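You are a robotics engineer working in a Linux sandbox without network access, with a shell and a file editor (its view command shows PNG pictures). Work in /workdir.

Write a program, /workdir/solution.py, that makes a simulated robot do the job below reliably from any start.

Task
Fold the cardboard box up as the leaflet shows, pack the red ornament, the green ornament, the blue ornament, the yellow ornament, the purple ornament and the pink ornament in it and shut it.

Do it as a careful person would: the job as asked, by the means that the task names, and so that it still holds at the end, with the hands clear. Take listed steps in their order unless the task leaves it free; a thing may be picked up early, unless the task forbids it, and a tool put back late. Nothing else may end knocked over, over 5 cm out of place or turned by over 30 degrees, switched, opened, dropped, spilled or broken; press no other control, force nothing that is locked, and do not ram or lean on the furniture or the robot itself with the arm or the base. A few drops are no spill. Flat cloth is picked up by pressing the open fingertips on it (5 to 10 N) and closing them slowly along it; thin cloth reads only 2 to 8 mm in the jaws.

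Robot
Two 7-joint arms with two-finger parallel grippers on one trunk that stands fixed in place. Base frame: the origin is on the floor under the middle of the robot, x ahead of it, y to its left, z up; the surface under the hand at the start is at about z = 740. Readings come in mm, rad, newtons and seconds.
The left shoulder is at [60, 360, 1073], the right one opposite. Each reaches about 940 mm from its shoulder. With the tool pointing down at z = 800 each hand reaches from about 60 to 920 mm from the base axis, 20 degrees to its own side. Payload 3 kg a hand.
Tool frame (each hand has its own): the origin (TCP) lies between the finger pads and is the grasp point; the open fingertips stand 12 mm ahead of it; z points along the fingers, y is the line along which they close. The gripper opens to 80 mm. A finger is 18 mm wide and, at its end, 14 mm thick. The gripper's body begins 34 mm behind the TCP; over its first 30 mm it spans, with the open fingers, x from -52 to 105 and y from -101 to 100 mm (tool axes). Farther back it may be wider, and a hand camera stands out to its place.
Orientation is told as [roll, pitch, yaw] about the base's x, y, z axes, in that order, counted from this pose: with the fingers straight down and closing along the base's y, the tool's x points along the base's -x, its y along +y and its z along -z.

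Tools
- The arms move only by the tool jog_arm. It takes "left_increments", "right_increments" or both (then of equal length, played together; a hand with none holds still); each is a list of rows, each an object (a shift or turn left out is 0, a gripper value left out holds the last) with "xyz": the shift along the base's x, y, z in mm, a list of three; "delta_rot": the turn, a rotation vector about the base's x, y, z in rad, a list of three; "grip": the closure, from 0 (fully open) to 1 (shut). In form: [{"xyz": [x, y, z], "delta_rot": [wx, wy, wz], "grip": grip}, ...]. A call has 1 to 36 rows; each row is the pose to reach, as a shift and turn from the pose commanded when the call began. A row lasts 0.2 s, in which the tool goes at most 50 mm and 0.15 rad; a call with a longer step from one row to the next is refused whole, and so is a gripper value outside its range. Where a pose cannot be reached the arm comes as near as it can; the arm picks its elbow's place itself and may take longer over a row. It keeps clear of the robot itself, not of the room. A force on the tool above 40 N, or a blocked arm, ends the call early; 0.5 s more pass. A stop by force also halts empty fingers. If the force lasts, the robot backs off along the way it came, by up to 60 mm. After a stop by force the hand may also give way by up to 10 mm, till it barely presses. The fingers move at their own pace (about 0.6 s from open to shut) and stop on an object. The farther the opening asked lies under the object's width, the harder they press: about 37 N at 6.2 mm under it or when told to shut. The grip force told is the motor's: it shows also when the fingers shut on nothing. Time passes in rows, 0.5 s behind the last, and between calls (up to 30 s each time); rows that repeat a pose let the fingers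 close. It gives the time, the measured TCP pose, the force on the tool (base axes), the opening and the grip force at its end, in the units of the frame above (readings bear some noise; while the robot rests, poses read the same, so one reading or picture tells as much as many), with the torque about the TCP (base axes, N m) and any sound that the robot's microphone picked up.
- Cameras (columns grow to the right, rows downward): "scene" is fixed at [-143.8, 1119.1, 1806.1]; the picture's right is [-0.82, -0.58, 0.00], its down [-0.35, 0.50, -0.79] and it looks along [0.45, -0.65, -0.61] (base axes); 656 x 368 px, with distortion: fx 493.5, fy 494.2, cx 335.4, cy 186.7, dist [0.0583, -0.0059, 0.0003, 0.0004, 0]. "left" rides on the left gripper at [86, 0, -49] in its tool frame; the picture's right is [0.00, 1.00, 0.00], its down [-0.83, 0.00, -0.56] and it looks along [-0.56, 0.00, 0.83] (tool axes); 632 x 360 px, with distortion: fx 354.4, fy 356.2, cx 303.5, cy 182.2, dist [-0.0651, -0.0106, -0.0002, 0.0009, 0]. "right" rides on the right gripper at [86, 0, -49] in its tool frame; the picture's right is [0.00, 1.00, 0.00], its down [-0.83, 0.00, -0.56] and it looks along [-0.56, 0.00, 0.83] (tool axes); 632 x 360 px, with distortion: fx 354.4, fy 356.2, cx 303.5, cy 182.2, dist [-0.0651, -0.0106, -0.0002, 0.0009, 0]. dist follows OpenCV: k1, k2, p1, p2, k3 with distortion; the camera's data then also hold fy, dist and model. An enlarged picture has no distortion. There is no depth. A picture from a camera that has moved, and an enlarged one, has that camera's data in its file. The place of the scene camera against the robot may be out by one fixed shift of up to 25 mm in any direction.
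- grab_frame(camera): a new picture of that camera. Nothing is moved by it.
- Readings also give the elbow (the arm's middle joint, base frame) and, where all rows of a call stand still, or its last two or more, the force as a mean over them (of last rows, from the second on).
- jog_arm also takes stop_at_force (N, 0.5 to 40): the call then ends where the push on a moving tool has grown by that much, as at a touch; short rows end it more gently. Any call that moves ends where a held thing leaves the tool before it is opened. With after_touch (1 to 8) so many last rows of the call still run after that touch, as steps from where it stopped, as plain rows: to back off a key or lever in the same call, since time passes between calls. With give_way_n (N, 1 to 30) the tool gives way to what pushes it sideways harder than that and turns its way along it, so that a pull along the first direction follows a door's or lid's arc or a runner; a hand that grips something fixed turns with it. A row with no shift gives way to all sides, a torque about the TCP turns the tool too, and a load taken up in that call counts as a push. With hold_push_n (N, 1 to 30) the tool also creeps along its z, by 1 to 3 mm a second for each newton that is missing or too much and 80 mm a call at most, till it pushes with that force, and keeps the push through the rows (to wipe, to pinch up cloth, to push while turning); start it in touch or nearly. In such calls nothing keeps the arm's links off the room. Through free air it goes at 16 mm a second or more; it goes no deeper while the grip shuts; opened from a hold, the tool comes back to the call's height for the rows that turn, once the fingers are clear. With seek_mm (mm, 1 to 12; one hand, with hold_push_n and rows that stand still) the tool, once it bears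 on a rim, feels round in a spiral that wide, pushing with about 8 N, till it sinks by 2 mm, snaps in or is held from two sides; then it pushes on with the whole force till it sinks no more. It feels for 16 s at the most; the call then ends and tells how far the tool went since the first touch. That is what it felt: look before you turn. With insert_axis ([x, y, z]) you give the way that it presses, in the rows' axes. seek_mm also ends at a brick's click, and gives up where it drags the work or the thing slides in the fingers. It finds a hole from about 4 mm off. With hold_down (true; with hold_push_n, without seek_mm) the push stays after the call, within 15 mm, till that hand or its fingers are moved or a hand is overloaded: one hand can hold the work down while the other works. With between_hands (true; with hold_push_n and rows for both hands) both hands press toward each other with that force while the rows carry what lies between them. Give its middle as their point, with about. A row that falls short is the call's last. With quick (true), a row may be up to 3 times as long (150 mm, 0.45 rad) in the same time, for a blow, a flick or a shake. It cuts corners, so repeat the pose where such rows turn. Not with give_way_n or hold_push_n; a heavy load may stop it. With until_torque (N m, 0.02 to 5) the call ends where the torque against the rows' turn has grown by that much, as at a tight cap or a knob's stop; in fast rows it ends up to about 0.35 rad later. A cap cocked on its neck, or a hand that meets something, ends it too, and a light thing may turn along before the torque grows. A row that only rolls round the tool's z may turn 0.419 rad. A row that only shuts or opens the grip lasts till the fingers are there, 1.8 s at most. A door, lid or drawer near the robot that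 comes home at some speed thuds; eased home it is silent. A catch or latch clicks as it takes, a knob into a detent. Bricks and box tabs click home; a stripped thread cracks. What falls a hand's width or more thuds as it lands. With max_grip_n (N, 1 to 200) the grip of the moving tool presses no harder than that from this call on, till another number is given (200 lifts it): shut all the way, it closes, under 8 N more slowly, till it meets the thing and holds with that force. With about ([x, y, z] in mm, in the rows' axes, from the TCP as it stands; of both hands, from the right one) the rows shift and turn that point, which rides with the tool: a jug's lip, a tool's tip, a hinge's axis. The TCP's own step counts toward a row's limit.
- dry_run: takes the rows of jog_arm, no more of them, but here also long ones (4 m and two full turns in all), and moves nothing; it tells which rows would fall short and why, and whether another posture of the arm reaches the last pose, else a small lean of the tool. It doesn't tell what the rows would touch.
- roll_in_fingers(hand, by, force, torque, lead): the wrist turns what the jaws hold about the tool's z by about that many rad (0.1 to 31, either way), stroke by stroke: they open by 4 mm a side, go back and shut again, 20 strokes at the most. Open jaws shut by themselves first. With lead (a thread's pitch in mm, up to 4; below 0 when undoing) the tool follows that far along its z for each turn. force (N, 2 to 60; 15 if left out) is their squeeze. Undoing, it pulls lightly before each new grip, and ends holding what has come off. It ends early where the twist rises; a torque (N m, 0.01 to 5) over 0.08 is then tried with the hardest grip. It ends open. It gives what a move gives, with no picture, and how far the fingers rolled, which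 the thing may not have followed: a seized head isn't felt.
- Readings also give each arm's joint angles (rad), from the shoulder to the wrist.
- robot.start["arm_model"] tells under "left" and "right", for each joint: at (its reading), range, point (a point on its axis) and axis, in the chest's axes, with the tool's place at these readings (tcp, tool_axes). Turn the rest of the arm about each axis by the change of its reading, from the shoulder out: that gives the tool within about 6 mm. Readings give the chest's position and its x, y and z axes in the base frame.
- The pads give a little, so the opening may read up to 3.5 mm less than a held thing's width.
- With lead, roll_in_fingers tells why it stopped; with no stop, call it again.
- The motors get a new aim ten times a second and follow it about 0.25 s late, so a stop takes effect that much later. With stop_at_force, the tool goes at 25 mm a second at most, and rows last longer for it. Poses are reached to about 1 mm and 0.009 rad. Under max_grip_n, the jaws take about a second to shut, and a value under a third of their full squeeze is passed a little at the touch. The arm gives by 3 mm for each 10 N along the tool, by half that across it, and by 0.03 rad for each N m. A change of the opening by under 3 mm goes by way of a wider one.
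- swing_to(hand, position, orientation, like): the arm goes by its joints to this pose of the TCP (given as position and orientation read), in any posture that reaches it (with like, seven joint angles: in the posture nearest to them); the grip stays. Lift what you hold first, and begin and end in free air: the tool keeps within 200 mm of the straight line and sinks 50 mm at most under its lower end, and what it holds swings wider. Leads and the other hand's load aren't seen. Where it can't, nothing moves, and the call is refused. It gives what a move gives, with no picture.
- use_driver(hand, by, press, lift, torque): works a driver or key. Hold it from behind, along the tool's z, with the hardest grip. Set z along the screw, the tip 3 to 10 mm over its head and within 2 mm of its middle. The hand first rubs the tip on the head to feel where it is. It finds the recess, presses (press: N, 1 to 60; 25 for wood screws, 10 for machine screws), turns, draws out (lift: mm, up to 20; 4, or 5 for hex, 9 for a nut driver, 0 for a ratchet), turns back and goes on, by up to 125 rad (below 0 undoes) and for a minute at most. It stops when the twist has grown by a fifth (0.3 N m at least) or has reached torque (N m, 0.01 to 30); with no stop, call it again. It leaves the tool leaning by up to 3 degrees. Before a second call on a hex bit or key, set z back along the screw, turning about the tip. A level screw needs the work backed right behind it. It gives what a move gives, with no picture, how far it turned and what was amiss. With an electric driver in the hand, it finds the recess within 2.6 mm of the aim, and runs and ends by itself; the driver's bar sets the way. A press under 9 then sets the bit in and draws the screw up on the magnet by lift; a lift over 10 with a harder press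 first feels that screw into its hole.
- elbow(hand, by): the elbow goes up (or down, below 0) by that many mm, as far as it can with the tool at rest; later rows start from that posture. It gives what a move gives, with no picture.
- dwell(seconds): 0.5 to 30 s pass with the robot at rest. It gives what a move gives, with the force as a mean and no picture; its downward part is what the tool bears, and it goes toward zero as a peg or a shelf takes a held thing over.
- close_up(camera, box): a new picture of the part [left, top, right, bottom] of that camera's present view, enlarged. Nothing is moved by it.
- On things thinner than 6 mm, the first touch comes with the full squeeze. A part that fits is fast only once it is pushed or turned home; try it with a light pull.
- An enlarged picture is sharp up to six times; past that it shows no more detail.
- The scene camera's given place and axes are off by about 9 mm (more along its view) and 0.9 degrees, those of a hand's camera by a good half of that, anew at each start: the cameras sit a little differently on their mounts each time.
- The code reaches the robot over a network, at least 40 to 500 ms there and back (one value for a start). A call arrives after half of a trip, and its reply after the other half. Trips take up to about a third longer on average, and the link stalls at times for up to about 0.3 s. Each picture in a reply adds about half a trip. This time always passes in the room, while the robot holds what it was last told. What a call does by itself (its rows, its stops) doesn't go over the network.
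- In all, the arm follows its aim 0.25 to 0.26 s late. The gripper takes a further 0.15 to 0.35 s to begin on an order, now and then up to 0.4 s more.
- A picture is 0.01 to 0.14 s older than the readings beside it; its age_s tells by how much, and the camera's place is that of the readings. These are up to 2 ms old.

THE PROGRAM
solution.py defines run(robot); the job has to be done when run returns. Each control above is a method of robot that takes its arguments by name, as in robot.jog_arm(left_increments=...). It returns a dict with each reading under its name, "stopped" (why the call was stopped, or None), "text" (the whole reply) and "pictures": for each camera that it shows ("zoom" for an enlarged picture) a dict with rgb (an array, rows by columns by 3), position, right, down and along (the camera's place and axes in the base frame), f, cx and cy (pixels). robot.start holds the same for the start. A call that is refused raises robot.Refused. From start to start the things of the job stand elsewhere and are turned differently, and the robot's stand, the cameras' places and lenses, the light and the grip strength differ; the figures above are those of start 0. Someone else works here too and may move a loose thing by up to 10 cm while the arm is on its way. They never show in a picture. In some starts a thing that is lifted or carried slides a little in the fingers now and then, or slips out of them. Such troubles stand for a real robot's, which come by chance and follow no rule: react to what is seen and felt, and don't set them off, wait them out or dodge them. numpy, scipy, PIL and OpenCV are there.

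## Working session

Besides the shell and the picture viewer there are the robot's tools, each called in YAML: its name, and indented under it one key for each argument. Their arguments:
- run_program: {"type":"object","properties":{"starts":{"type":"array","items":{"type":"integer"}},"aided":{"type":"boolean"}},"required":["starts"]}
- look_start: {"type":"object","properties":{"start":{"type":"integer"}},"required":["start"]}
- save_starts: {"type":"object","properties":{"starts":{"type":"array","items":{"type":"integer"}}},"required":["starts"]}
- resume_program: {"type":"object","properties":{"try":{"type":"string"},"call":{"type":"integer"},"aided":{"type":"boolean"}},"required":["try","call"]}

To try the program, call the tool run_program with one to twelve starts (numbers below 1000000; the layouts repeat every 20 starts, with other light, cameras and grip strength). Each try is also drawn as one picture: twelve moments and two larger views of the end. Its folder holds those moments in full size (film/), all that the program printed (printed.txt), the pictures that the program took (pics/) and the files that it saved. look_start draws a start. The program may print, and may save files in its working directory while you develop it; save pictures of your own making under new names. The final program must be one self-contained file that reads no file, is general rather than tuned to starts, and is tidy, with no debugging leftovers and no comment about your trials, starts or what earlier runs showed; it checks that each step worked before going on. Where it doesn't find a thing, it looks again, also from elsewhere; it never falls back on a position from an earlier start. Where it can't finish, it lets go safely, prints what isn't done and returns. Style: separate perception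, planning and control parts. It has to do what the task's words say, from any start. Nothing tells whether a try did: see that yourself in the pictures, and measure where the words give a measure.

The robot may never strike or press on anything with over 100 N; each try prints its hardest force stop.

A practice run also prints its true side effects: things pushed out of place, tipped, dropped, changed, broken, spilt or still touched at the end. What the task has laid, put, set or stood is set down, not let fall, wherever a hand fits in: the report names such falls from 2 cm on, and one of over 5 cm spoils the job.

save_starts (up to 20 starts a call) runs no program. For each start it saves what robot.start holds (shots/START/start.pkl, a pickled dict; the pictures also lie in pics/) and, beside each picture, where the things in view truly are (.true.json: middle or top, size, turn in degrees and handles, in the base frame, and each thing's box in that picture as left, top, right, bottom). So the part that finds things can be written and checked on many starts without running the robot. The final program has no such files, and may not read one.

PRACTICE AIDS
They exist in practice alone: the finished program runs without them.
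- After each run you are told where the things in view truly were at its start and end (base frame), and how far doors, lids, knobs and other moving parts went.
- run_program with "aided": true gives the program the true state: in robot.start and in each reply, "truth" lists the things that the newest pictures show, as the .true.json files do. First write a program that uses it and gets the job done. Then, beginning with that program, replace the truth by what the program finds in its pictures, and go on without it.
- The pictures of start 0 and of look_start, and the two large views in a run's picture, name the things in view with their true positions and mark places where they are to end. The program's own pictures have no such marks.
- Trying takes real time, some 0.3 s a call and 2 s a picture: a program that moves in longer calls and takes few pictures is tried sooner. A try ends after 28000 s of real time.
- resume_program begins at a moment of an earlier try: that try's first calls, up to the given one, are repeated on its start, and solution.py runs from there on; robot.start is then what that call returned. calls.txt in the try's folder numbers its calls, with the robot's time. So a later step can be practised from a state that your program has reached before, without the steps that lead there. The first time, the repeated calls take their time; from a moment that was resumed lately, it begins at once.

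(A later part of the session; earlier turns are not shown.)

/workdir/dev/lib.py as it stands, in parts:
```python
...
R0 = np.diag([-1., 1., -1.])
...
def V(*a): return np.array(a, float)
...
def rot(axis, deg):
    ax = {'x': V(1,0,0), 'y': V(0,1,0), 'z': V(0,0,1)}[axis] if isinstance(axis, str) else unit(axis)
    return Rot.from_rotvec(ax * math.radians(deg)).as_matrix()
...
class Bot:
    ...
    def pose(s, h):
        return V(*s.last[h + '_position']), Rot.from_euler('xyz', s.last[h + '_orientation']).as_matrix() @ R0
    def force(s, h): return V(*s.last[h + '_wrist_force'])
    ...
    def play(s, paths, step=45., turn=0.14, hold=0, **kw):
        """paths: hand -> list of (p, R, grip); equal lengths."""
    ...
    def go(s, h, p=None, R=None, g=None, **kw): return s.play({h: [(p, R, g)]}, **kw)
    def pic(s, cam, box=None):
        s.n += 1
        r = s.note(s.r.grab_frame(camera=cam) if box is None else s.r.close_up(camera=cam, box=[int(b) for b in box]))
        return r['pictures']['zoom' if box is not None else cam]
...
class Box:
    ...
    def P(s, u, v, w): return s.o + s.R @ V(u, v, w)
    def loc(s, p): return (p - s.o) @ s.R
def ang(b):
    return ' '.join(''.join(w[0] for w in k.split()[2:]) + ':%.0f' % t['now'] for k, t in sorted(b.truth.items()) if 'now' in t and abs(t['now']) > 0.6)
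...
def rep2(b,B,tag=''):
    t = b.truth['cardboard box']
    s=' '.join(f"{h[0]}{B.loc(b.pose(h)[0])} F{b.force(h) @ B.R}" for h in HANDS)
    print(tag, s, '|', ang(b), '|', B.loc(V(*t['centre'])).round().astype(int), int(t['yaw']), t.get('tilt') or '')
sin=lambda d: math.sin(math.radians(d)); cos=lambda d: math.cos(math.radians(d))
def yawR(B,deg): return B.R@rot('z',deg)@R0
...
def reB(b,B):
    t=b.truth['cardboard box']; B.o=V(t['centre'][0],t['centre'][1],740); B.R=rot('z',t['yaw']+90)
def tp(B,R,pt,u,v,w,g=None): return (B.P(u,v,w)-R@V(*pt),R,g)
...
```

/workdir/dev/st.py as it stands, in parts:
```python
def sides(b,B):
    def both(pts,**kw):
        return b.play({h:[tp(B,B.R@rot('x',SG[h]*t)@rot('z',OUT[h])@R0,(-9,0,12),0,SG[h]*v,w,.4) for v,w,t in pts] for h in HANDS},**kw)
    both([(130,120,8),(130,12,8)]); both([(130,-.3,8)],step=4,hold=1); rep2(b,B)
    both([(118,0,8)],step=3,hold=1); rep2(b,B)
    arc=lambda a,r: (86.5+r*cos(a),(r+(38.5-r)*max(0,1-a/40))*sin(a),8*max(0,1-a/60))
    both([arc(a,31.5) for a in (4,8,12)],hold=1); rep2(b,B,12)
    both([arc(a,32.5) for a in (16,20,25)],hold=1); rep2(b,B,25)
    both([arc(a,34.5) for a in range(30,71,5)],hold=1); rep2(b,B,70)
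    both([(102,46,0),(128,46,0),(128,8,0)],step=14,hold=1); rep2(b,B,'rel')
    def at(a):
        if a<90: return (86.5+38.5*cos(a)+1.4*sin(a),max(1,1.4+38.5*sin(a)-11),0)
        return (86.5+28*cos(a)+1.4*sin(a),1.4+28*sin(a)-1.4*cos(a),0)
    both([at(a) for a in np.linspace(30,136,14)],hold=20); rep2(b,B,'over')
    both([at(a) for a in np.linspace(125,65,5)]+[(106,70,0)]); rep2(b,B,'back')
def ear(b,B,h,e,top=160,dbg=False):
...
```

```bash
cd /workdir && python3 - <<'EOF'
s=open('dev/st.py').read()
s=s.replace("def sides(b,B):","def sides(b,B,top=150):")
s=s.replace("; rep2(b,B)\n","\n").replace("; rep2(b,B,12)","").replace("; rep2(b,B,25)","").replace("; rep2(b,B,70)","").replace("; rep2(b,B,'rel')\n    def at","\n    def at")
s=s.replace("np.linspace(30,136,14)],hold=20)","np.linspace(30,top,16)],hold=20)")
s=s.replace("both([(130,120,8),(130,12,8)]);","both([(130,120,8),(130,30,8),(130,12,8)]);")
s+='''
def pinch_side(b,B,h,u=45,tilt=25):
    s=SG[h]; R=B.R@rot('y',tilt)@R0
    b.play({h:[(B.P(u,s*92,120),R,.5),(B.P(u,s*92,60),)]})
    b.play({h:[(B.P(u,s*88,27),),(B.P(u,s*86.5,26.5),)]},step=15,hold=1); b.go(h,g=1,hold=2)
def unpinch(b,B,h,u=45):
    s=SG[h]; b.go(h,g=.5,hold=2); b.play({h:[(B.P(u+20,s*90,90),),(B.P(u+20,s*200,180),)]})
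def Wp(B,u,w,t,o,out=0,v=0):
    return tp(B,B.R@rot('y',-t)@rot('z',-90)@R0,(0,o/2+out,12),u,v,w,1-o/80)
def wgo(b,B,pts,tag,**kw):
    r=b.play({'left':pts},**kw); p,R=b.pose('left'); t=b.truth['cardboard box']; o=b.last['left_opening']
    if tag: print(tag,B.loc(p+R@V(0,o/2,12))[[0,2]],o,(b.force('left')@B.R)[[0,2]],ang(b),B.loc(V(*t['centre'])).round()[0])
    return b.force('left')@B.R
def K(fw,psi,r):
    wt=min(max(psi-11,psi/2),85); d=lambda a:V(-cos(a),sin(a))
    return V(-69,1.4)+39*d(fw)+6*d(fw+wt)+r*d(fw+psi)+1.4*d(fw+psi-90)
def front_up(b,B):
    W=lambda u,w,t: Wp(B,u,w,t,44,14); go=lambda *a,**k: wgo(b,B,*a,**k)
    go([W(-157,110,-3),W(-157,30,-3),W(-157,18,-3),W(-157,8,-3)],''); go([W(-157,-1,-3)],'',step=4,hold=1)
    go([W(-147.5,-.8,-3)],'',step=3,hold=1)
    r=78.5
    for a0,a1 in ((0,8),(8,16),(16,24),(24,34),(34,46),(46,58)):
        F=go([W(-69-r*cos(a),r*sin(a),-3) for a in np.linspace(a0,a1,4)[1:]],'58'*(a1==58),hold=2)
        Fr=-F[0]*cos(a1)+F[2]*sin(a1); r+=np.clip((Fr-4.8)*.6,-2,2)
    go([W(-135,75,0),W(-170,75,0),W(-165,35,2),W(-165,20,2),W(-165,12,2)],'')
    go([W(-69-78*cos(a),78*sin(a),a*.5) for a in range(8,61,6)]+[W(*K(*k),30) for k in ((65,10,32),(75,10,32),(84,10,32))],'up',hold=1)
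def roll(b,B):
    W=lambda *a: Wp(B,*a); go=lambda *a,**k: wgo(b,B,*a,**k)
    go([W(*K(*k),30,44,14) for k in ((90,15,32),(91,30,32),(91,45,34),(91,58,38))]+[W(*K(91,64,30),30,44),W(*K(91,68,33),30,44)],'68',hold=1)
    go([W(*K(81,74,32),30,44)],'74',hold=1)
    go([W(*K(81,a,32),30,44) for a in (84,94,104)],'104',hold=1)
    go([W(*K(82,a,32),t,44) for a,t in ((113,27),(122,23))],'122',hold=1,stop_at_force=15)
    unpinch(b,B,'right')
    go([W(*K(85,130,31),12,42),W(*K(87,138,31),3,34)],'138',hold=1,stop_at_force=15)
    go([W(*K(88,148,32),0,27)],'148',hold=2,stop_at_force=15)
    go([W(-66,13,0,0)],'shut',hold=3)
    go([W(-66,12,-14,0)],'shear',hold=3)
    go([W(-46,11,0,40)],'open',hold=3)
    b.go('left',B.P(-66,0,90)); b.go('left',B.P(-66,220,200))
'''
open('dev/st.py','w').write(s)
EOF
cat > dev/e5.py <<'EOF'
def run(robot):
    b=Bot(robot); B=Box(b); ims=[]
    b.go('left',B.P(0,0,300),B.R@rot('y',30)@R0); b.pic('left'); b.go('left',B.P(0,140,200))
    sides(b,B); reB(b,B)
    b.play({'left':[(B.P(20,130,130),yawR(B,-45),.5)],'right':[(B.P(-100,-125,100),None,1)]})
    pinch_side(b,B,'left'); reB(b,B); ear(b,B,'right',-1)
    b.go('right',B.P(-40,-170,130),yawR(B,30)); unpinch(b,B,'left'); b.go('left',B.P(-100,140,120),yawR(B,-90),1)
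    reB(b,B); pinch_side(b,B,'right'); reB(b,B); ear(b,B,'left',-1,top=132)
    b.go('left',B.P(-190,60,110)); reB(b,B)
    front_up(b,B); roll(b,B)
EOF
./mk dev/st.py dev/e5.py
```

```text
(no output)
```

run_program:
  starts: [0]
  aided: true

```text
start 0: the program ran to its end; ended at 101 s after 54 calls; force stops 3, the hardest at 45 N; side effects: none; picture: runs/030_start0/film.png
truly, at the start (base frame, mm): cardboard box middle [513.0, 139.0, 741.0], turned -89.0 degrees; red ornament middle [434.0, -52.0, 754.0], turned -90.0 degrees; cardboard box inside top [515.0, 139.0, 743.0], turned -89.0 degrees; green ornament middle [434.0, -128.0, 754.0], turned -73.0 degrees; blue ornament middle [510.0, -52.0, 754.0], turned -56.0 degrees; yellow ornament middle [510.0, -128.0, 754.0], turned -39.0 degrees; purple ornament middle [586.0, -52.0, 754.0], turned -22.0 degrees; pink ornament middle [586.0, -128.0, 754.0], turned -5.0 degrees; cardboard box left side middle [512.0, 245.0, 741.0], turned to 0.0 degrees (shut 90.0, open 0.0); cardboard box left front ear middle [422.0, 244.0, 741.0], turned to 0.0 degrees (shut 90.0, open 0.0); cardboard box left back ear middle [600.0, 246.0, 741.0], turned to 0.0 degrees (shut 90.0, open 0.0); blue t-shirt middle [477.0, -310.0, 766.0]; cardboard box front wall middle [424.0, 138.0, 741.0], turned to -0.0 degrees (shut 90.0, open 0.0); cardboard box back wall middle [602.0, 140.0, 741.0], turned to -0.0 degrees (shut 90.0, open 0.0); cardboard box wall top middle [402.0, 138.0, 741.0], turned to -0.0 degrees (shut 90.0, open 0.0); folded red t-shirt middle [713.0, -272.0, 770.0], turned -89.0 degrees
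truly, at the end (base frame, mm): cardboard box middle [524.0, 136.0, 742.0], turned -90.0 degrees; red ornament middle [434.0, -52.0, 754.0], turned -90.0 degrees; cardboard box inside top [525.0, 136.0, 743.0], turned -90.0 degrees; green ornament middle [434.0, -128.0, 754.0], turned -73.0 degrees; blue ornament middle [510.0, -52.0, 754.0], turned -56.0 degrees; yellow ornament middle [510.0, -128.0, 754.0], turned -39.0 degrees; purple ornament middle [586.0, -52.0, 754.0], turned -22.0 degrees; pink ornament middle [586.0, -128.0, 754.0], turned -5.0 degrees; green t-shirt middle [501.0, 434.0, 766.0]; cardboard box right back ear middle [611.0, 43.0, 760.0], turned to -4.0 degrees (shut 90.0, open 0.0); drying board middle [510.0, -90.0, 743.0], turned -90.0 degrees; cream tray middle [510.0, 435.0, 760.0], turned -90.0 degrees; cardboard box left side middle [524.0, 229.0, 760.0], turned to 71.7 degrees (shut 90.0, open 0.0); cardboard box right lid wing middle [698.0, 39.0, 742.0], turned to 0.6 degrees (shut 90.0, open 0.0); cardboard box right side middle [524.0, 45.0, 761.0], turned to 76.2 degrees (shut 90.0, open 0.0); cardboard box left front ear middle [446.0, 210.0, 766.0], turned to 58.2 degrees (shut 90.0, open 0.0)
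truly, parts that move: cardboard box left side turns from 90 (shut) to 0 (open) degrees: 0 at the start, 0 to 142.1 on the way, 71.7 at the end; cardboard box left front ear turns from 90 (shut) to 0 (open) degrees: 0 at the start, -12.4 to 102.6 on the way, 58.2 at the end; cardboard box left back ear turns from 90 (shut) to 0 (open) degrees: 0 at the start, -12.7 to 0.1 on the way, 0 at the end; cardboard box front wall turns from 90 (shut) to 0 (open) degrees: -0 at the start, -8.5 to 3.8 on the way, -0 at the end; cardboard box back wall turns from 90 (shut) to 0 (open) degrees: -0 at the start, -0.3 to 6.8 on the way, -0 at the end; cardboard box wall top turns from 90 (shut) to 0 (open) degrees: -0 at the start, -0 to 158.2 on the way, 94.4 at the end; cardboard box right side turns from 90 (shut) to 0 (open) degrees: 0 at the start, 0 to 144.1 on the way, 76.2 at the end; cardboard box right back ear turns from 90 (shut) to 0 (open) degrees: 0 at the start, -17.4 to 0.1 on the way, -4 at the end
over l[ 0.7 74.  31.7] F[-0.2  6.4  7. ] r[  1.  -73.6  31.3] F[-1.  -8.9  7.2] | lbe:-13 lfe:-12 ls:142 rbe:-17 rfe:-17 rs:144 | [ 2 -1  1] -89 
back l[  0.7 116.3  81.8] F[0.9 0.1 0. ] r[  -0.7 -114.5   82.1] F[0.5 0.2 0.6] | ls:81 rbe:-3 rfe:-2 rs:82 | [2 0 1] -89 
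  # 18 stopped in row 11 (right hand): the force on the tool passed its limit at 43 N (the readings are from after the stop); the commanded pose is now the measured one
ear l[ 57.8 100.1  29.3] F[1.3 1.7 0.2] r[-89.4 -61.1  21.7] F[-2.  -0.2  0. ] | bw:2 fw:-7 iw:2 ls:91 rbe:-3 rfe:56 rs:97 wt:2 | [17 12  6] -86 3
rel l[55.1 98.2 28.7] F[-0.4 -0.2  0.1] r[-87.7 -56.2  77.2] F[ 0.4  0.9 -0.5] | bw:1 fw:-3 iw:1 ls:90 rbe:-3 rfe:47 rs:81 wt:1 | [13 11  4] -87 1
  # 28 stopped in row 13 (left hand): the force on the tool passed its limit at 45 N (the readings are from after the stop); the commanded pose is now the measured one
ear l[-83.2  75.   21.7] F[-12.9   4.5   2.5] r[  58.8 -100.4   27.1] F[ 5.9 -2.9  0.7] | bw:2 fw:-8 iw:2 lfe:38 ls:102 rbe:-3 rfe:47 rs:90 wt:3 | [ 15 -12   5] -90 2
  # 29 stopped in row 3 (left hand): the force on the tool passed its limit at 41 N (the readings are from after the stop); the commanded pose is now the measured one
rel l[-78.6  68.2  21.7] F[-3.9  5.3  2.8] r[  59.1 -104.8   25.8] F[-3.6 -3.3  3. ] | bw:2 fw:-8 iw:2 lfe:38 ls:103 rbe:-3 rfe:47 rs:92 wt:3 | [ 15 -17   4] -90 2
58 [-124.4   63. ] 43.9 [-3.4 -1.4] bw:5 fw:4 iw:14 lfe:30 ls:103 rbe:-3 rfe:47 rs:90 wt:65 1.0
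up [-82.4  71.5] 44.3 [-1.2 -0.5] bw:7 fw:1 iw:2 lfe:22 ls:103 rbe:-4 rfe:47 rs:91 wt:52 1.0
68 [-33.9  57.1] 45.5 [-7.4  2.9] bw:5 fw:3 iw:5 lfe:93 ls:103 rbe:-4 rfe:94 rs:91 wt:147 2.0
74 [-39.9  58.7] 44.3 [-0.9  2.5] bw:5 fw:-3 iw:5 lfe:85 ls:103 rbe:-4 rfe:85 rs:91 wt:139 1.0
104 [-36.9  40.6] 44.2 [-3.9  5.2] bw:1 fw:-4 iw:6 lfe:94 ls:103 rbe:-4 rfe:94 rs:91 wt:153 1.0
122 [-34.5  31.5] 43.2 [4.9 8.6] fw:-2 iw:6 lfe:98 ls:103 rbe:-4 rfe:99 rs:91 wt:158 1.0
138 [-40.5  20.5] 33.7 [-1.4  2.4] iw:5 lfe:94 ls:72 rbe:-4 rfe:94 rs:79 wt:150 1.0
148 [-43.2  15.8] 26.7 [-0.9  2. ] iw:6 lfe:98 ls:72 rbe:-4 rfe:99 rs:78 wt:156 1.0
shut [-63.6  14.5] 0.2 [-2.2  2.1] iw:9 lfe:101 ls:72 rbe:-4 rfe:102 rs:78 wt:158 1.0
shear [-63.7  13.2] 0.2 [-2.8  6.2] iw:10 lfe:102 ls:72 rbe:-4 rfe:103 rs:78 wt:158 1.0
open [-43.4  12.5] 40.2 [1.3 6.8] iw:11 lfe:103 ls:72 rbe:-4 rfe:104 rs:77 wt:157 -20.0
```

```bash
cd /workdir; ls; ls dev runs; cat dev/lib.py; cat dev/st.py; cat dev/e5.py; cat mk
```

```text
__pycache__
dev
m.png
mk
ortho.py
pics
runs
shots
solution.py
start0
dev:
e1.py
e10.py
e2.py
e3.py
e4.py
e5.py
e6.py
e7.py
e8.py
e9.py
lib.py
p1.py
st.py

runs:
002_start2
003_start2
004_start0
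005_start0
006_start0
007_start0
008_start0
009_start0
010_start0
011_start0
012_start0
013_start0
014_start0
015_start0
016_start0
017_start0
018_start0
019_start0
020_start0
021_start0
022_start0
023_start0
024_start0
025_start0
026_start0
027_start0
028_start0
029_start0
030_start0
import json, math, pickle
import numpy as np, cv2
from PIL import Image
from scipy.spatial.transform import Rotation as Rot, Slerp
np.set_printoptions(precision=1, suppress=True, linewidth=200)
R0 = np.diag([-1., 1., -1.])
HANDS = ('left', 'right')
def V(*a): return np.array(a, float)
def unit(v): v = np.asarray(v, float); return v / np.linalg.norm(v)
def rot(axis, deg):
    ax = {'x': V(1,0,0), 'y': V(0,1,0), 'z': V(0,0,1)}[axis] if isinstance(axis, str) else unit(axis)
    return Rot.from_rotvec(ax * math.radians(deg)).as_matrix()
CAM_P = V(86, 0, -49)
CAM_R = np.array([[0,1,0],[-0.8268,0,-0.5625],[-0.5625,0,0.8268]]).T
def look_pose(eye, target, down):
    a = unit(np.array(target) - eye); r = unit(np.cross(down, a)); d = np.cross(a, r)
    R = np.stack([r, d, a], 1) @ CAM_R.T
    return np.array(eye) - R @ CAM_P, R
class Bot:
    def __init__(s, robot):
        s.r = robot; s.last = robot.start; s.cmd = {}; s.grip = {}; s.truth = {}; s.n = 0
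        s.note(robot.start)
        for h in HANDS:
            s.sync(h); s.grip[h] = float(np.clip(1 - s.last[h + '_opening'] / 80, 0, 1))
    def note(s, r):
        if 'left_position' in r: s.last = r
        for t in r.get('truth') or []: s.truth[t['name']] = t
        return r
    def pose(s, h):
        return V(*s.last[h + '_position']), Rot.from_euler('xyz', s.last[h + '_orientation']).as_matrix() @ R0
    def force(s, h): return V(*s.last[h + '_wrist_force'])
    def sync(s, h): s.cmd[h] = s.pose(h)
    def play(s, paths, step=45., turn=0.14, hold=0, **kw):
        """paths: hand -> list of (p, R, grip); equal lengths."""
        rows = {h: [] for h in paths}; prev = {h: (*s.cmd[h], s.grip[h]) for h in paths}
        for i in range(len(next(iter(paths.values())))):
            nxt = {}
            for h in paths:
                w = list(paths[h][i]) + [None] * 2
                nxt[h] = tuple(prev[h][k] if w[k] is None else w[k] for k in range(3))
            n = 1
            for h in paths:
                n = max(n, math.ceil(np.linalg.norm(nxt[h][0] - prev[h][0]) / step), math.ceil(Rot.from_matrix(nxt[h][1] @ prev[h][1].T).magnitude() / turn))
            for h in paths:
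                rv = Rot.from_matrix(nxt[h][1] @ prev[h][1].T).as_rotvec()
                for k in range(1, n + 1):
                    rows[h].append((prev[h][0] + (nxt[h][0] - prev[h][0]) * k / n, Rot.from_rotvec(rv * k / n).as_matrix() @ prev[h][1], nxt[h][2]))
            prev = nxt
        for h in paths: rows[h] += [rows[h][-1]] * hold
        N = len(next(iter(rows.values())))
        for a in range(0, N, 36):
            args = {}
            for h in paths:
                p0, Q0 = s.cmd[h]
                args[h + '_increments'] = [{'xyz': (p - p0).tolist(), 'delta_rot': Rot.from_matrix(Q @ Q0.T).as_rotvec().tolist(), 'grip': float(g)} for p, Q, g in rows[h][a:a + 36]]
            r = s.note(s.r.jog_arm(**args, **kw)); s.n += 1
            for h in paths:
                p, Q, g = rows[h][a:a + 36][-1]; s.cmd[h] = (p, Q); s.grip[h] = g
            txt = [l for l in r['text'].split('\n') if not l.startswith(('left_', 'right_', 'chest', 'clock', 'left joints', 'right joints', 'stops so far'))]
            if txt: print('  #', s.n, ' | '.join(txt).replace('the force on the tool changed by as much as was asked; the commanded pose now lies on the row\'s line, as far along as the tool got','touch')[:200])
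            if r['stopped']:
                for h in paths: s.sync(h)
                return r
        return r
    def go(s, h, p=None, R=None, g=None, **kw): return s.play({h: [(p, R, g)]}, **kw)
    def pic(s, cam, box=None):
        s.n += 1
        r = s.note(s.r.grab_frame(camera=cam) if box is None else s.r.close_up(camera=cam, box=[int(b) for b in box]))
        return r['pictures']['zoom' if box is not None else cam]
def proj(c, P):
    d = np.asarray(P) - c['position']; z = d @ c['along']; x = d @ c['right'] / z; y = d @ c['down'] / z
    if 'dist' in c:
        k1, k2, p1, p2, k3 = c['dist']; r2 = x*x + y*y; g = 1 + k1*r2 + k2*r2*r2
        x, y = x*g + 2*p1*x*y + p2*(r2 + 2*x*x), y*g + p1*(r2 + 2*y*y) + 2*p2*x*y
    return np.stack([x*c['f'] + c['cx'], y*c.get('fy', c['f']) + c['cy']], -1)
def sheet(ims, name, cols=3):
    h = max(i.shape[0] for i in ims); w = max(i.shape[1] for i in ims); n = -(-len(ims) // cols)
    o = np.zeros((h * n, w * min(cols, len(ims)), 3), np.uint8)
    for k, i in enumerate(ims): o[k // cols * h:k // cols * h + i.shape[0], k % cols * w:k % cols * w + i.shape[1]] = i
    Image.fromarray(o).save(name)
class Box:
    def __init__(s, b):
        t = b.truth['cardboard box']; s.o = V(t['centre'][0], t['centre'][1], 740); s.R = rot('z', t['yaw'] + 90)
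    def P(s, u, v, w): return s.o + s.R @ V(u, v, w)
    def loc(s, p): return (p - s.o) @ s.R
def ang(b):
    return ' '.join(''.join(w[0] for w in k.split()[2:]) + ':%.0f' % t['now'] for k, t in sorted(b.truth.items()) if 'now' in t and abs(t['now']) > 0.6)
def rep(b, B, h, tag=''):
    t = b.truth['cardboard box']
    print(tag, h[0], B.loc(b.cmd[h][0]), 'e', (b.pose(h)[0] - b.cmd[h][0]) @ B.R, 'F', b.force(h) @ B.R, 'o', b.last[h + '_opening'], '|', ang(b), '|', B.loc(V(*t['centre'])).round().astype(int), int(t['yaw']), t.get('tilt') or '')
def rep2(b,B,tag=''):
    t = b.truth['cardboard box']
    s=' '.join(f"{h[0]}{B.loc(b.pose(h)[0])} F{b.force(h) @ B.R}" for h in HANDS)
    print(tag, s, '|', ang(b), '|', B.loc(V(*t['centre'])).round().astype(int), int(t['yaw']), t.get('tilt') or '')
sin=lambda d: math.sin(math.radians(d)); cos=lambda d: math.cos(math.radians(d))
def yawR(B,deg): return B.R@rot('z',deg)@R0
OUT={'left':-90,'right':90}; SG={'left':1,'right':-1}; OTHER={'left':'right','right':'left'}
def peek(b,B,ims,half=95):
    c=b.r.start['pictures'].get('scene') if not hasattr(b,'sc') else b.sc
    if c is None: c=b.pic('scene')
    b.sc=c
    x,y=proj(c,B.P(20,0,50)); k=half*c['f']/np.linalg.norm(B.o-c['position'])*2.6
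    ims.append(b.pic('scene',[max(x-k,0),max(y-k*.6,0),min(x+k,655),min(y+k*.6,367)])['rgb'])
def hold(b,B,h,u,v,R,g,N=28,z=15):
    b.go(h,B.P(u,v,z+8),R,g)
    b.go(h,B.P(u,v,z-4),stop_at_force=4,step=3)
    b.go(h,hold=4,hold_push_n=N,hold_down=True,insert_axis=[0,0,-1])
def unhold(b,h,up=50):
    b.go(h,b.cmd[h][0]+V(0,0,up+12)); b.sync(h)
def reB(b,B):
    t=b.truth['cardboard box']; B.o=V(t['centre'][0],t['centre'][1],740); B.R=rot('z',t['yaw']+90)
def tp(B,R,pt,u,v,w,g=None): return (B.P(u,v,w)-R@V(*pt),R,g)
def resume(b,**kw):
    """after a resume: round the measured tool poses' grips"""
    for h in HANDS:
        if b.grip[h]>.97: b.grip[h]=1.
        if b.grip[h]<.03: b.grip[h]=0.
def sides(b,B,top=150):
    def both(pts,**kw):
        return b.play({h:[tp(B,B.R@rot('x',SG[h]*t)@rot('z',OUT[h])@R0,(-9,0,12),0,SG[h]*v,w,.4) for v,w,t in pts] for h in HANDS},**kw)
    both([(130,120,8),(130,30,8),(130,12,8)]); both([(130,-.3,8)],step=4,hold=1)
    both([(118,0,8)],step=3,hold=1)
    arc=lambda a,r: (86.5+r*cos(a),(r+(38.5-r)*max(0,1-a/40))*sin(a),8*max(0,1-a/60))
    both([arc(a,31.5) for a in (4,8,12)],hold=1)
    both([arc(a,32.5) for a in (16,20,25)],hold=1)
    both([arc(a,34.5) for a in range(30,71,5)],hold=1)
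    both([(102,46,0),(128,46,0),(128,8,0)],step=14,hold=1)
    def at(a):
        if a<90: return (86.5+38.5*cos(a)+1.4*sin(a),max(1,1.4+38.5*sin(a)-11),0)
        return (86.5+28*cos(a)+1.4*sin(a),1.4+28*sin(a)-1.4*cos(a),0)
    both([at(a) for a in np.linspace(30,top,16)],hold=20); rep2(b,B,'over')
    both([at(a) for a in np.linspace(125,65,5)]+[(106,70,0)]); rep2(b,B,'back')
def ear(b,B,h,e,top=160,dbg=False):
    s=SG[h]; R=yawR(B,OUT[h])
    def at(a,w=7):
        d=V(e*cos(a),-s*sin(a)); n=V(e*sin(a),s*cos(a))
        r,k=(39,1) if a<=90 else (21+(a-90)*.1,-1)
        p=V(e*66,s*87.5)+r*d+n*1.4+V(e*14,s*9*k); return B.P(p[0],p[1],w+12)
    b.play({h:[(at(-25,65),R,1),(at(-25),)]},hold=1)
    if dbg:
        for a in (0,15,30,60,90,120): b.play({h:[(at(a),)]},step=5,hold=1); rep2(b,B,a)
    b.play({h:[(at(a),) for a in np.linspace(125 if dbg else -5,top,5 if dbg else 15)]},hold=22); rep2(b,B,'ear')
    b.play({h:[(at(a),) for a in np.linspace(top-15,80,4)]+[(at(80,65),)]}); rep2(b,B,'rel')

def pinch_side(b,B,h,u=45,tilt=25):
    s=SG[h]; R=B.R@rot('y',tilt)@R0
    b.play({h:[(B.P(u,s*92,120),R,.5),(B.P(u,s*92,60),)]})
    b.play({h:[(B.P(u,s*88,27),),(B.P(u,s*86.5,26.5),)]},step=15,hold=1); b.go(h,g=1,hold=2)
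def unpinch(b,B,h,u=45):
    s=SG[h]; b.go(h,g=.5,hold=2); b.play({h:[(B.P(u+20,s*90,90),),(B.P(u+20,s*200,180),)]})
def Wp(B,u,w,t,o,out=0,v=0):
    return tp(B,B.R@rot('y',-t)@rot('z',-90)@R0,(0,o/2+out,12),u,v,w,1-o/80)
def wgo(b,B,pts,tag,**kw):
    r=b.play({'left':pts},**kw); p,R=b.pose('left'); t=b.truth['cardboard box']; o=b.last['left_opening']
    if tag: print(tag,B.loc(p+R@V(0,o/2,12))[[0,2]],o,(b.force('left')@B.R)[[0,2]],ang(b),B.loc(V(*t['centre'])).round()[0])
    return b.force('left')@B.R
def K(fw,psi,r):
    wt=min(max(psi-11,psi/2),85); d=lambda a:V(-cos(a),sin(a))
    return V(-69,1.4)+39*d(fw)+6*d(fw+wt)+r*d(fw+psi)+1.4*d(fw+psi-90)
def front_up(b,B):
    W=lambda u,w,t: Wp(B,u,w,t,44,14); go=lambda *a,**k: wgo(b,B,*a,**k)
    go([W(-157,110,-3),W(-157,30,-3),W(-157,18,-3),W(-157,8,-3)],''); go([W(-157,-1,-3)],'',step=4,hold=1)
    go([W(-147.5,-.8,-3)],'',step=3,hold=1)
    r=78.5
    for a0,a1 in ((0,8),(8,16),(16,24),(24,34),(34,46),(46,58)):
        F=go([W(-69-r*cos(a),r*sin(a),-3) for a in np.linspace(a0,a1,4)[1:]],'58'*(a1==58),hold=2)
        Fr=-F[0]*cos(a1)+F[2]*sin(a1); r+=np.clip((Fr-4.8)*.6,-2,2)
    go([W(-135,75,0),W(-170,75,0),W(-165,35,2),W(-165,20,2),W(-165,12,2)],'')
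    go([W(-69-78*cos(a),78*sin(a),a*.5) for a in range(8,61,6)]+[W(*K(*k),30) for k in ((65,10,32),(75,10,32),(84,10,32))],'up',hold=1)
def roll(b,B):
    W=lambda *a: Wp(B,*a); go=lambda *a,**k: wgo(b,B,*a,**k)
    go([W(*K(*k),30,44,14) for k in ((90,15,32),(91,30,32),(91,45,34),(91,58,38))]+[W(*K(91,64,30),30,44),W(*K(91,68,33),30,44)],'68',hold=1)
    go([W(*K(81,74,32),30,44)],'74',hold=1)
    go([W(*K(81,a,32),30,44) for a in (84,94,104)],'104',hold=1)
    go([W(*K(82,a,32),t,44) for a,t in ((113,27),(122,23))],'122',hold=1,stop_at_force=15)
    unpinch(b,B,'right')
    go([W(*K(85,130,31),12,42),W(*K(87,138,31),3,34)],'138',hold=1,stop_at_force=15)
    go([W(*K(88,148,32),0,27)],'148',hold=2,stop_at_force=15)
    go([W(-66,13,0,0)],'shut',hold=3)
    go([W(-66,12,-14,0)],'shear',hold=3)
    go([W(-46,11,0,40)],'open',hold=3)
    b.go('left',B.P(-66,0,90)); b.go('left',B.P(-66,220,200))
def run(robot):
    b=Bot(robot); B=Box(b); ims=[]
    b.go('left',B.P(0,0,300),B.R@rot('y',30)@R0); b.pic('left'); b.go('left',B.P(0,140,200))
    sides(b,B); reB(b,B)
    b.play({'left':[(B.P(20,130,130),yawR(B,-45),.5)],'right':[(B.P(-100,-125,100),None,1)]})
    pinch_side(b,B,'left'); reB(b,B); ear(b,B,'right',-1)
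    b.go('right',B.P(-40,-170,130),yawR(B,30)); unpinch(b,B,'left'); b.go('left',B.P(-100,140,120),yawR(B,-90),1)
    reB(b,B); pinch_side(b,B,'right'); reB(b,B); ear(b,B,'left',-1,top=132)
    b.go('left',B.P(-190,60,110)); reB(b,B)
    front_up(b,B); roll(b,B)
#!/bin/bash
cd /workdir; cat dev/lib.py "$@" > solution.py; python3 -m py_compile solution.py
```

View /workdir/start0/pics/000_scene.png

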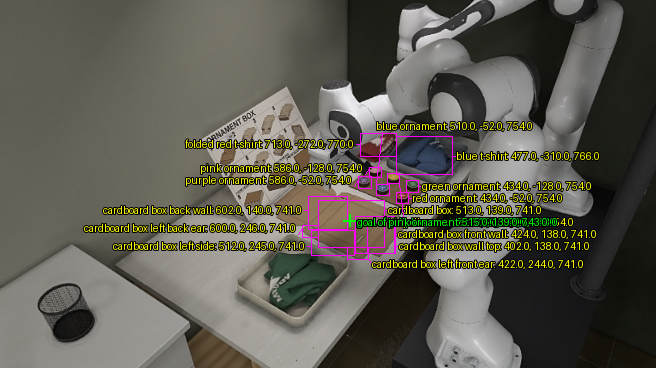

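```bash
cd /workdir; ls pics runs/027_start0 runs/027_start0/* runs/030_start0 | head -80; cat runs/027_start0/calls.txt | tail -20; cat runs/030_start0/printed.txt | head -60
```

```text
runs/027_start0/calls.txt
runs/027_start0/film.png
runs/027_start0/printed.txt
runs/027_start0/s.png
runs/027_start0/solution.py

pics:

runs/027_start0:
calls.txt
film
film.png
pics
printed.txt
s.png
solution.py

runs/027_start0/film:
00_102s.png
01_109s.png
02_116s.png
03_122s.png
04_128s.png
05_137s.png
06_137s.png
07_144s.png
08_153s.png
09_161s.png
10_161s.png
11_162s.png

runs/027_start0/pics:
099_scene.json
099_scene.png
103_left.json
103_left.png
104_right.json
104_right.png
124_scene.json
124_scene.png
125_zoom.json
125_zoom.png

runs/030_start0:
calls.txt
film
film.png
pics
printed.txt
solution.py
78 134.0 s jog_arm
79 134.1 s grab_frame
80 134.2 s grab_frame
81 136.7 s jog_arm
82 137.9 s jog_arm
83 139.1 s jog_arm
84 140.7 s jog_arm
85 143.2 s jog_arm
86 144.2 s jog_arm
87 147.0 s jog_arm
88 147.9 s jog_arm
89 149.0 s jog_arm
90 152.9 s jog_arm
91 154.7 s jog_arm
92 156.1 s jog_arm
93 157.5 s jog_arm
94 159.1 s jog_arm
95 161.4 s jog_arm
96 161.5 s grab_frame
97 161.6 s close_up
over l[ 0.7 74.  31.7] F[-0.2  6.4  7. ] r[  1.  -73.6  31.3] F[-1.  -8.9  7.2] | lbe:-13 lfe:-12 ls:142 rbe:-17 rfe:-17 rs:144 | [ 2 -1  1] -89 
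back l[  0.7 116.3  81.8] F[0.9 0.1 0. ] r[  -0.7 -114.5   82.1] F[0.5 0.2 0.6] | ls:81 rbe:-3 rfe:-2 rs:82 | [2 0 1] -89 
  # 18 stopped in row 11 (right hand): the force on the tool passed its limit at 43 N (the readings are from after the stop); the commanded pose is now the measured one
ear l[ 57.8 100.1  29.3] F[1.3 1.7 0.2] r[-89.4 -61.1  21.7] F[-2.  -0.2  0. ] | bw:2 fw:-7 iw:2 ls:91 rbe:-3 rfe:56 rs:97 wt:2 | [17 12  6] -86 3
rel l[55.1 98.2 28.7] F[-0.4 -0.2  0.1] r[-87.7 -56.2  77.2] F[ 0.4  0.9 -0.5] | bw:1 fw:-3 iw:1 ls:90 rbe:-3 rfe:47 rs:81 wt:1 | [13 11  4] -87 1
  # 28 stopped in row 13 (left hand): the force on the tool passed its limit at 45 N (the readings are from after the stop); the commanded pose is now the measured one
ear l[-83.2  75.   21.7] F[-12.9   4.5   2.5] r[  58.8 -100.4   27.1] F[ 5.9 -2.9  0.7] | bw:2 fw:-8 iw:2 lfe:38 ls:102 rbe:-3 rfe:47 rs:90 wt:3 | [ 15 -12   5] -90 2
  # 29 stopped in row 3 (left hand): the force on the tool passed its limit at 41 N (the readings are from after the stop); the commanded pose is now the measured one
rel l[-78.6  68.2  21.7] F[-3.9  5.3  2.8] r[  59.1 -104.8   25.8] F[-3.6 -3.3  3. ] | bw:2 fw:-8 iw:2 lfe:38 ls:103 rbe:-3 rfe:47 rs:92 wt:3 | [ 15 -17   4] -90 2
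58 [-124.4   63. ] 43.9 [-3.4 -1.4] bw:5 fw:4 iw:14 lfe:30 ls:103 rbe:-3 rfe:47 rs:90 wt:65 1.0
up [-82.4  71.5] 44.3 [-1.2 -0.5] bw:7 fw:1 iw:2 lfe:22 ls:103 rbe:-4 rfe:47 rs:91 wt:52 1.0
68 [-33.9  57.1] 45.5 [-7.4  2.9] bw:5 fw:3 iw:5 lfe:93 ls:103 rbe:-4 rfe:94 rs:91 wt:147 2.0
74 [-39.9  58.7] 44.3 [-0.9  2.5] bw:5 fw:-3 iw:5 lfe:85 ls:103 rbe:-4 rfe:85 rs:91 wt:139 1.0
104 [-36.9  40.6] 44.2 [-3.9  5.2] bw:1 fw:-4 iw:6 lfe:94 ls:103 rbe:-4 rfe:94 rs:91 wt:153 1.0
122 [-34.5  31.5] 43.2 [4.9 8.6] fw:-2 iw:6 lfe:98 ls:103 rbe:-4 rfe:99 rs:91 wt:158 1.0
138 [-40.5  20.5] 33.7 [-1.4  2.4] iw:5 lfe:94 ls:72 rbe:-4 rfe:94 rs:79 wt:150 1.0
148 [-43.2  15.8] 26.7 [-0.9  2. ] iw:6 lfe:98 ls:72 rbe:-4 rfe:99 rs:78 wt:156 1.0
shut [-63.6  14.5] 0.2 [-2.2  2.1] iw:9 lfe:101 ls:72 rbe:-4 rfe:102 rs:78 wt:158 1.0
shear [-63.7  13.2] 0.2 [-2.8  6.2] iw:10 lfe:102 ls:72 rbe:-4 rfe:103 rs:78 wt:158 1.0
open [-43.4  12.5] 40.2 [1.3 6.8] iw:11 lfe:103 ls:72 rbe:-4 rfe:104 rs:77 wt:157 -20.0
```

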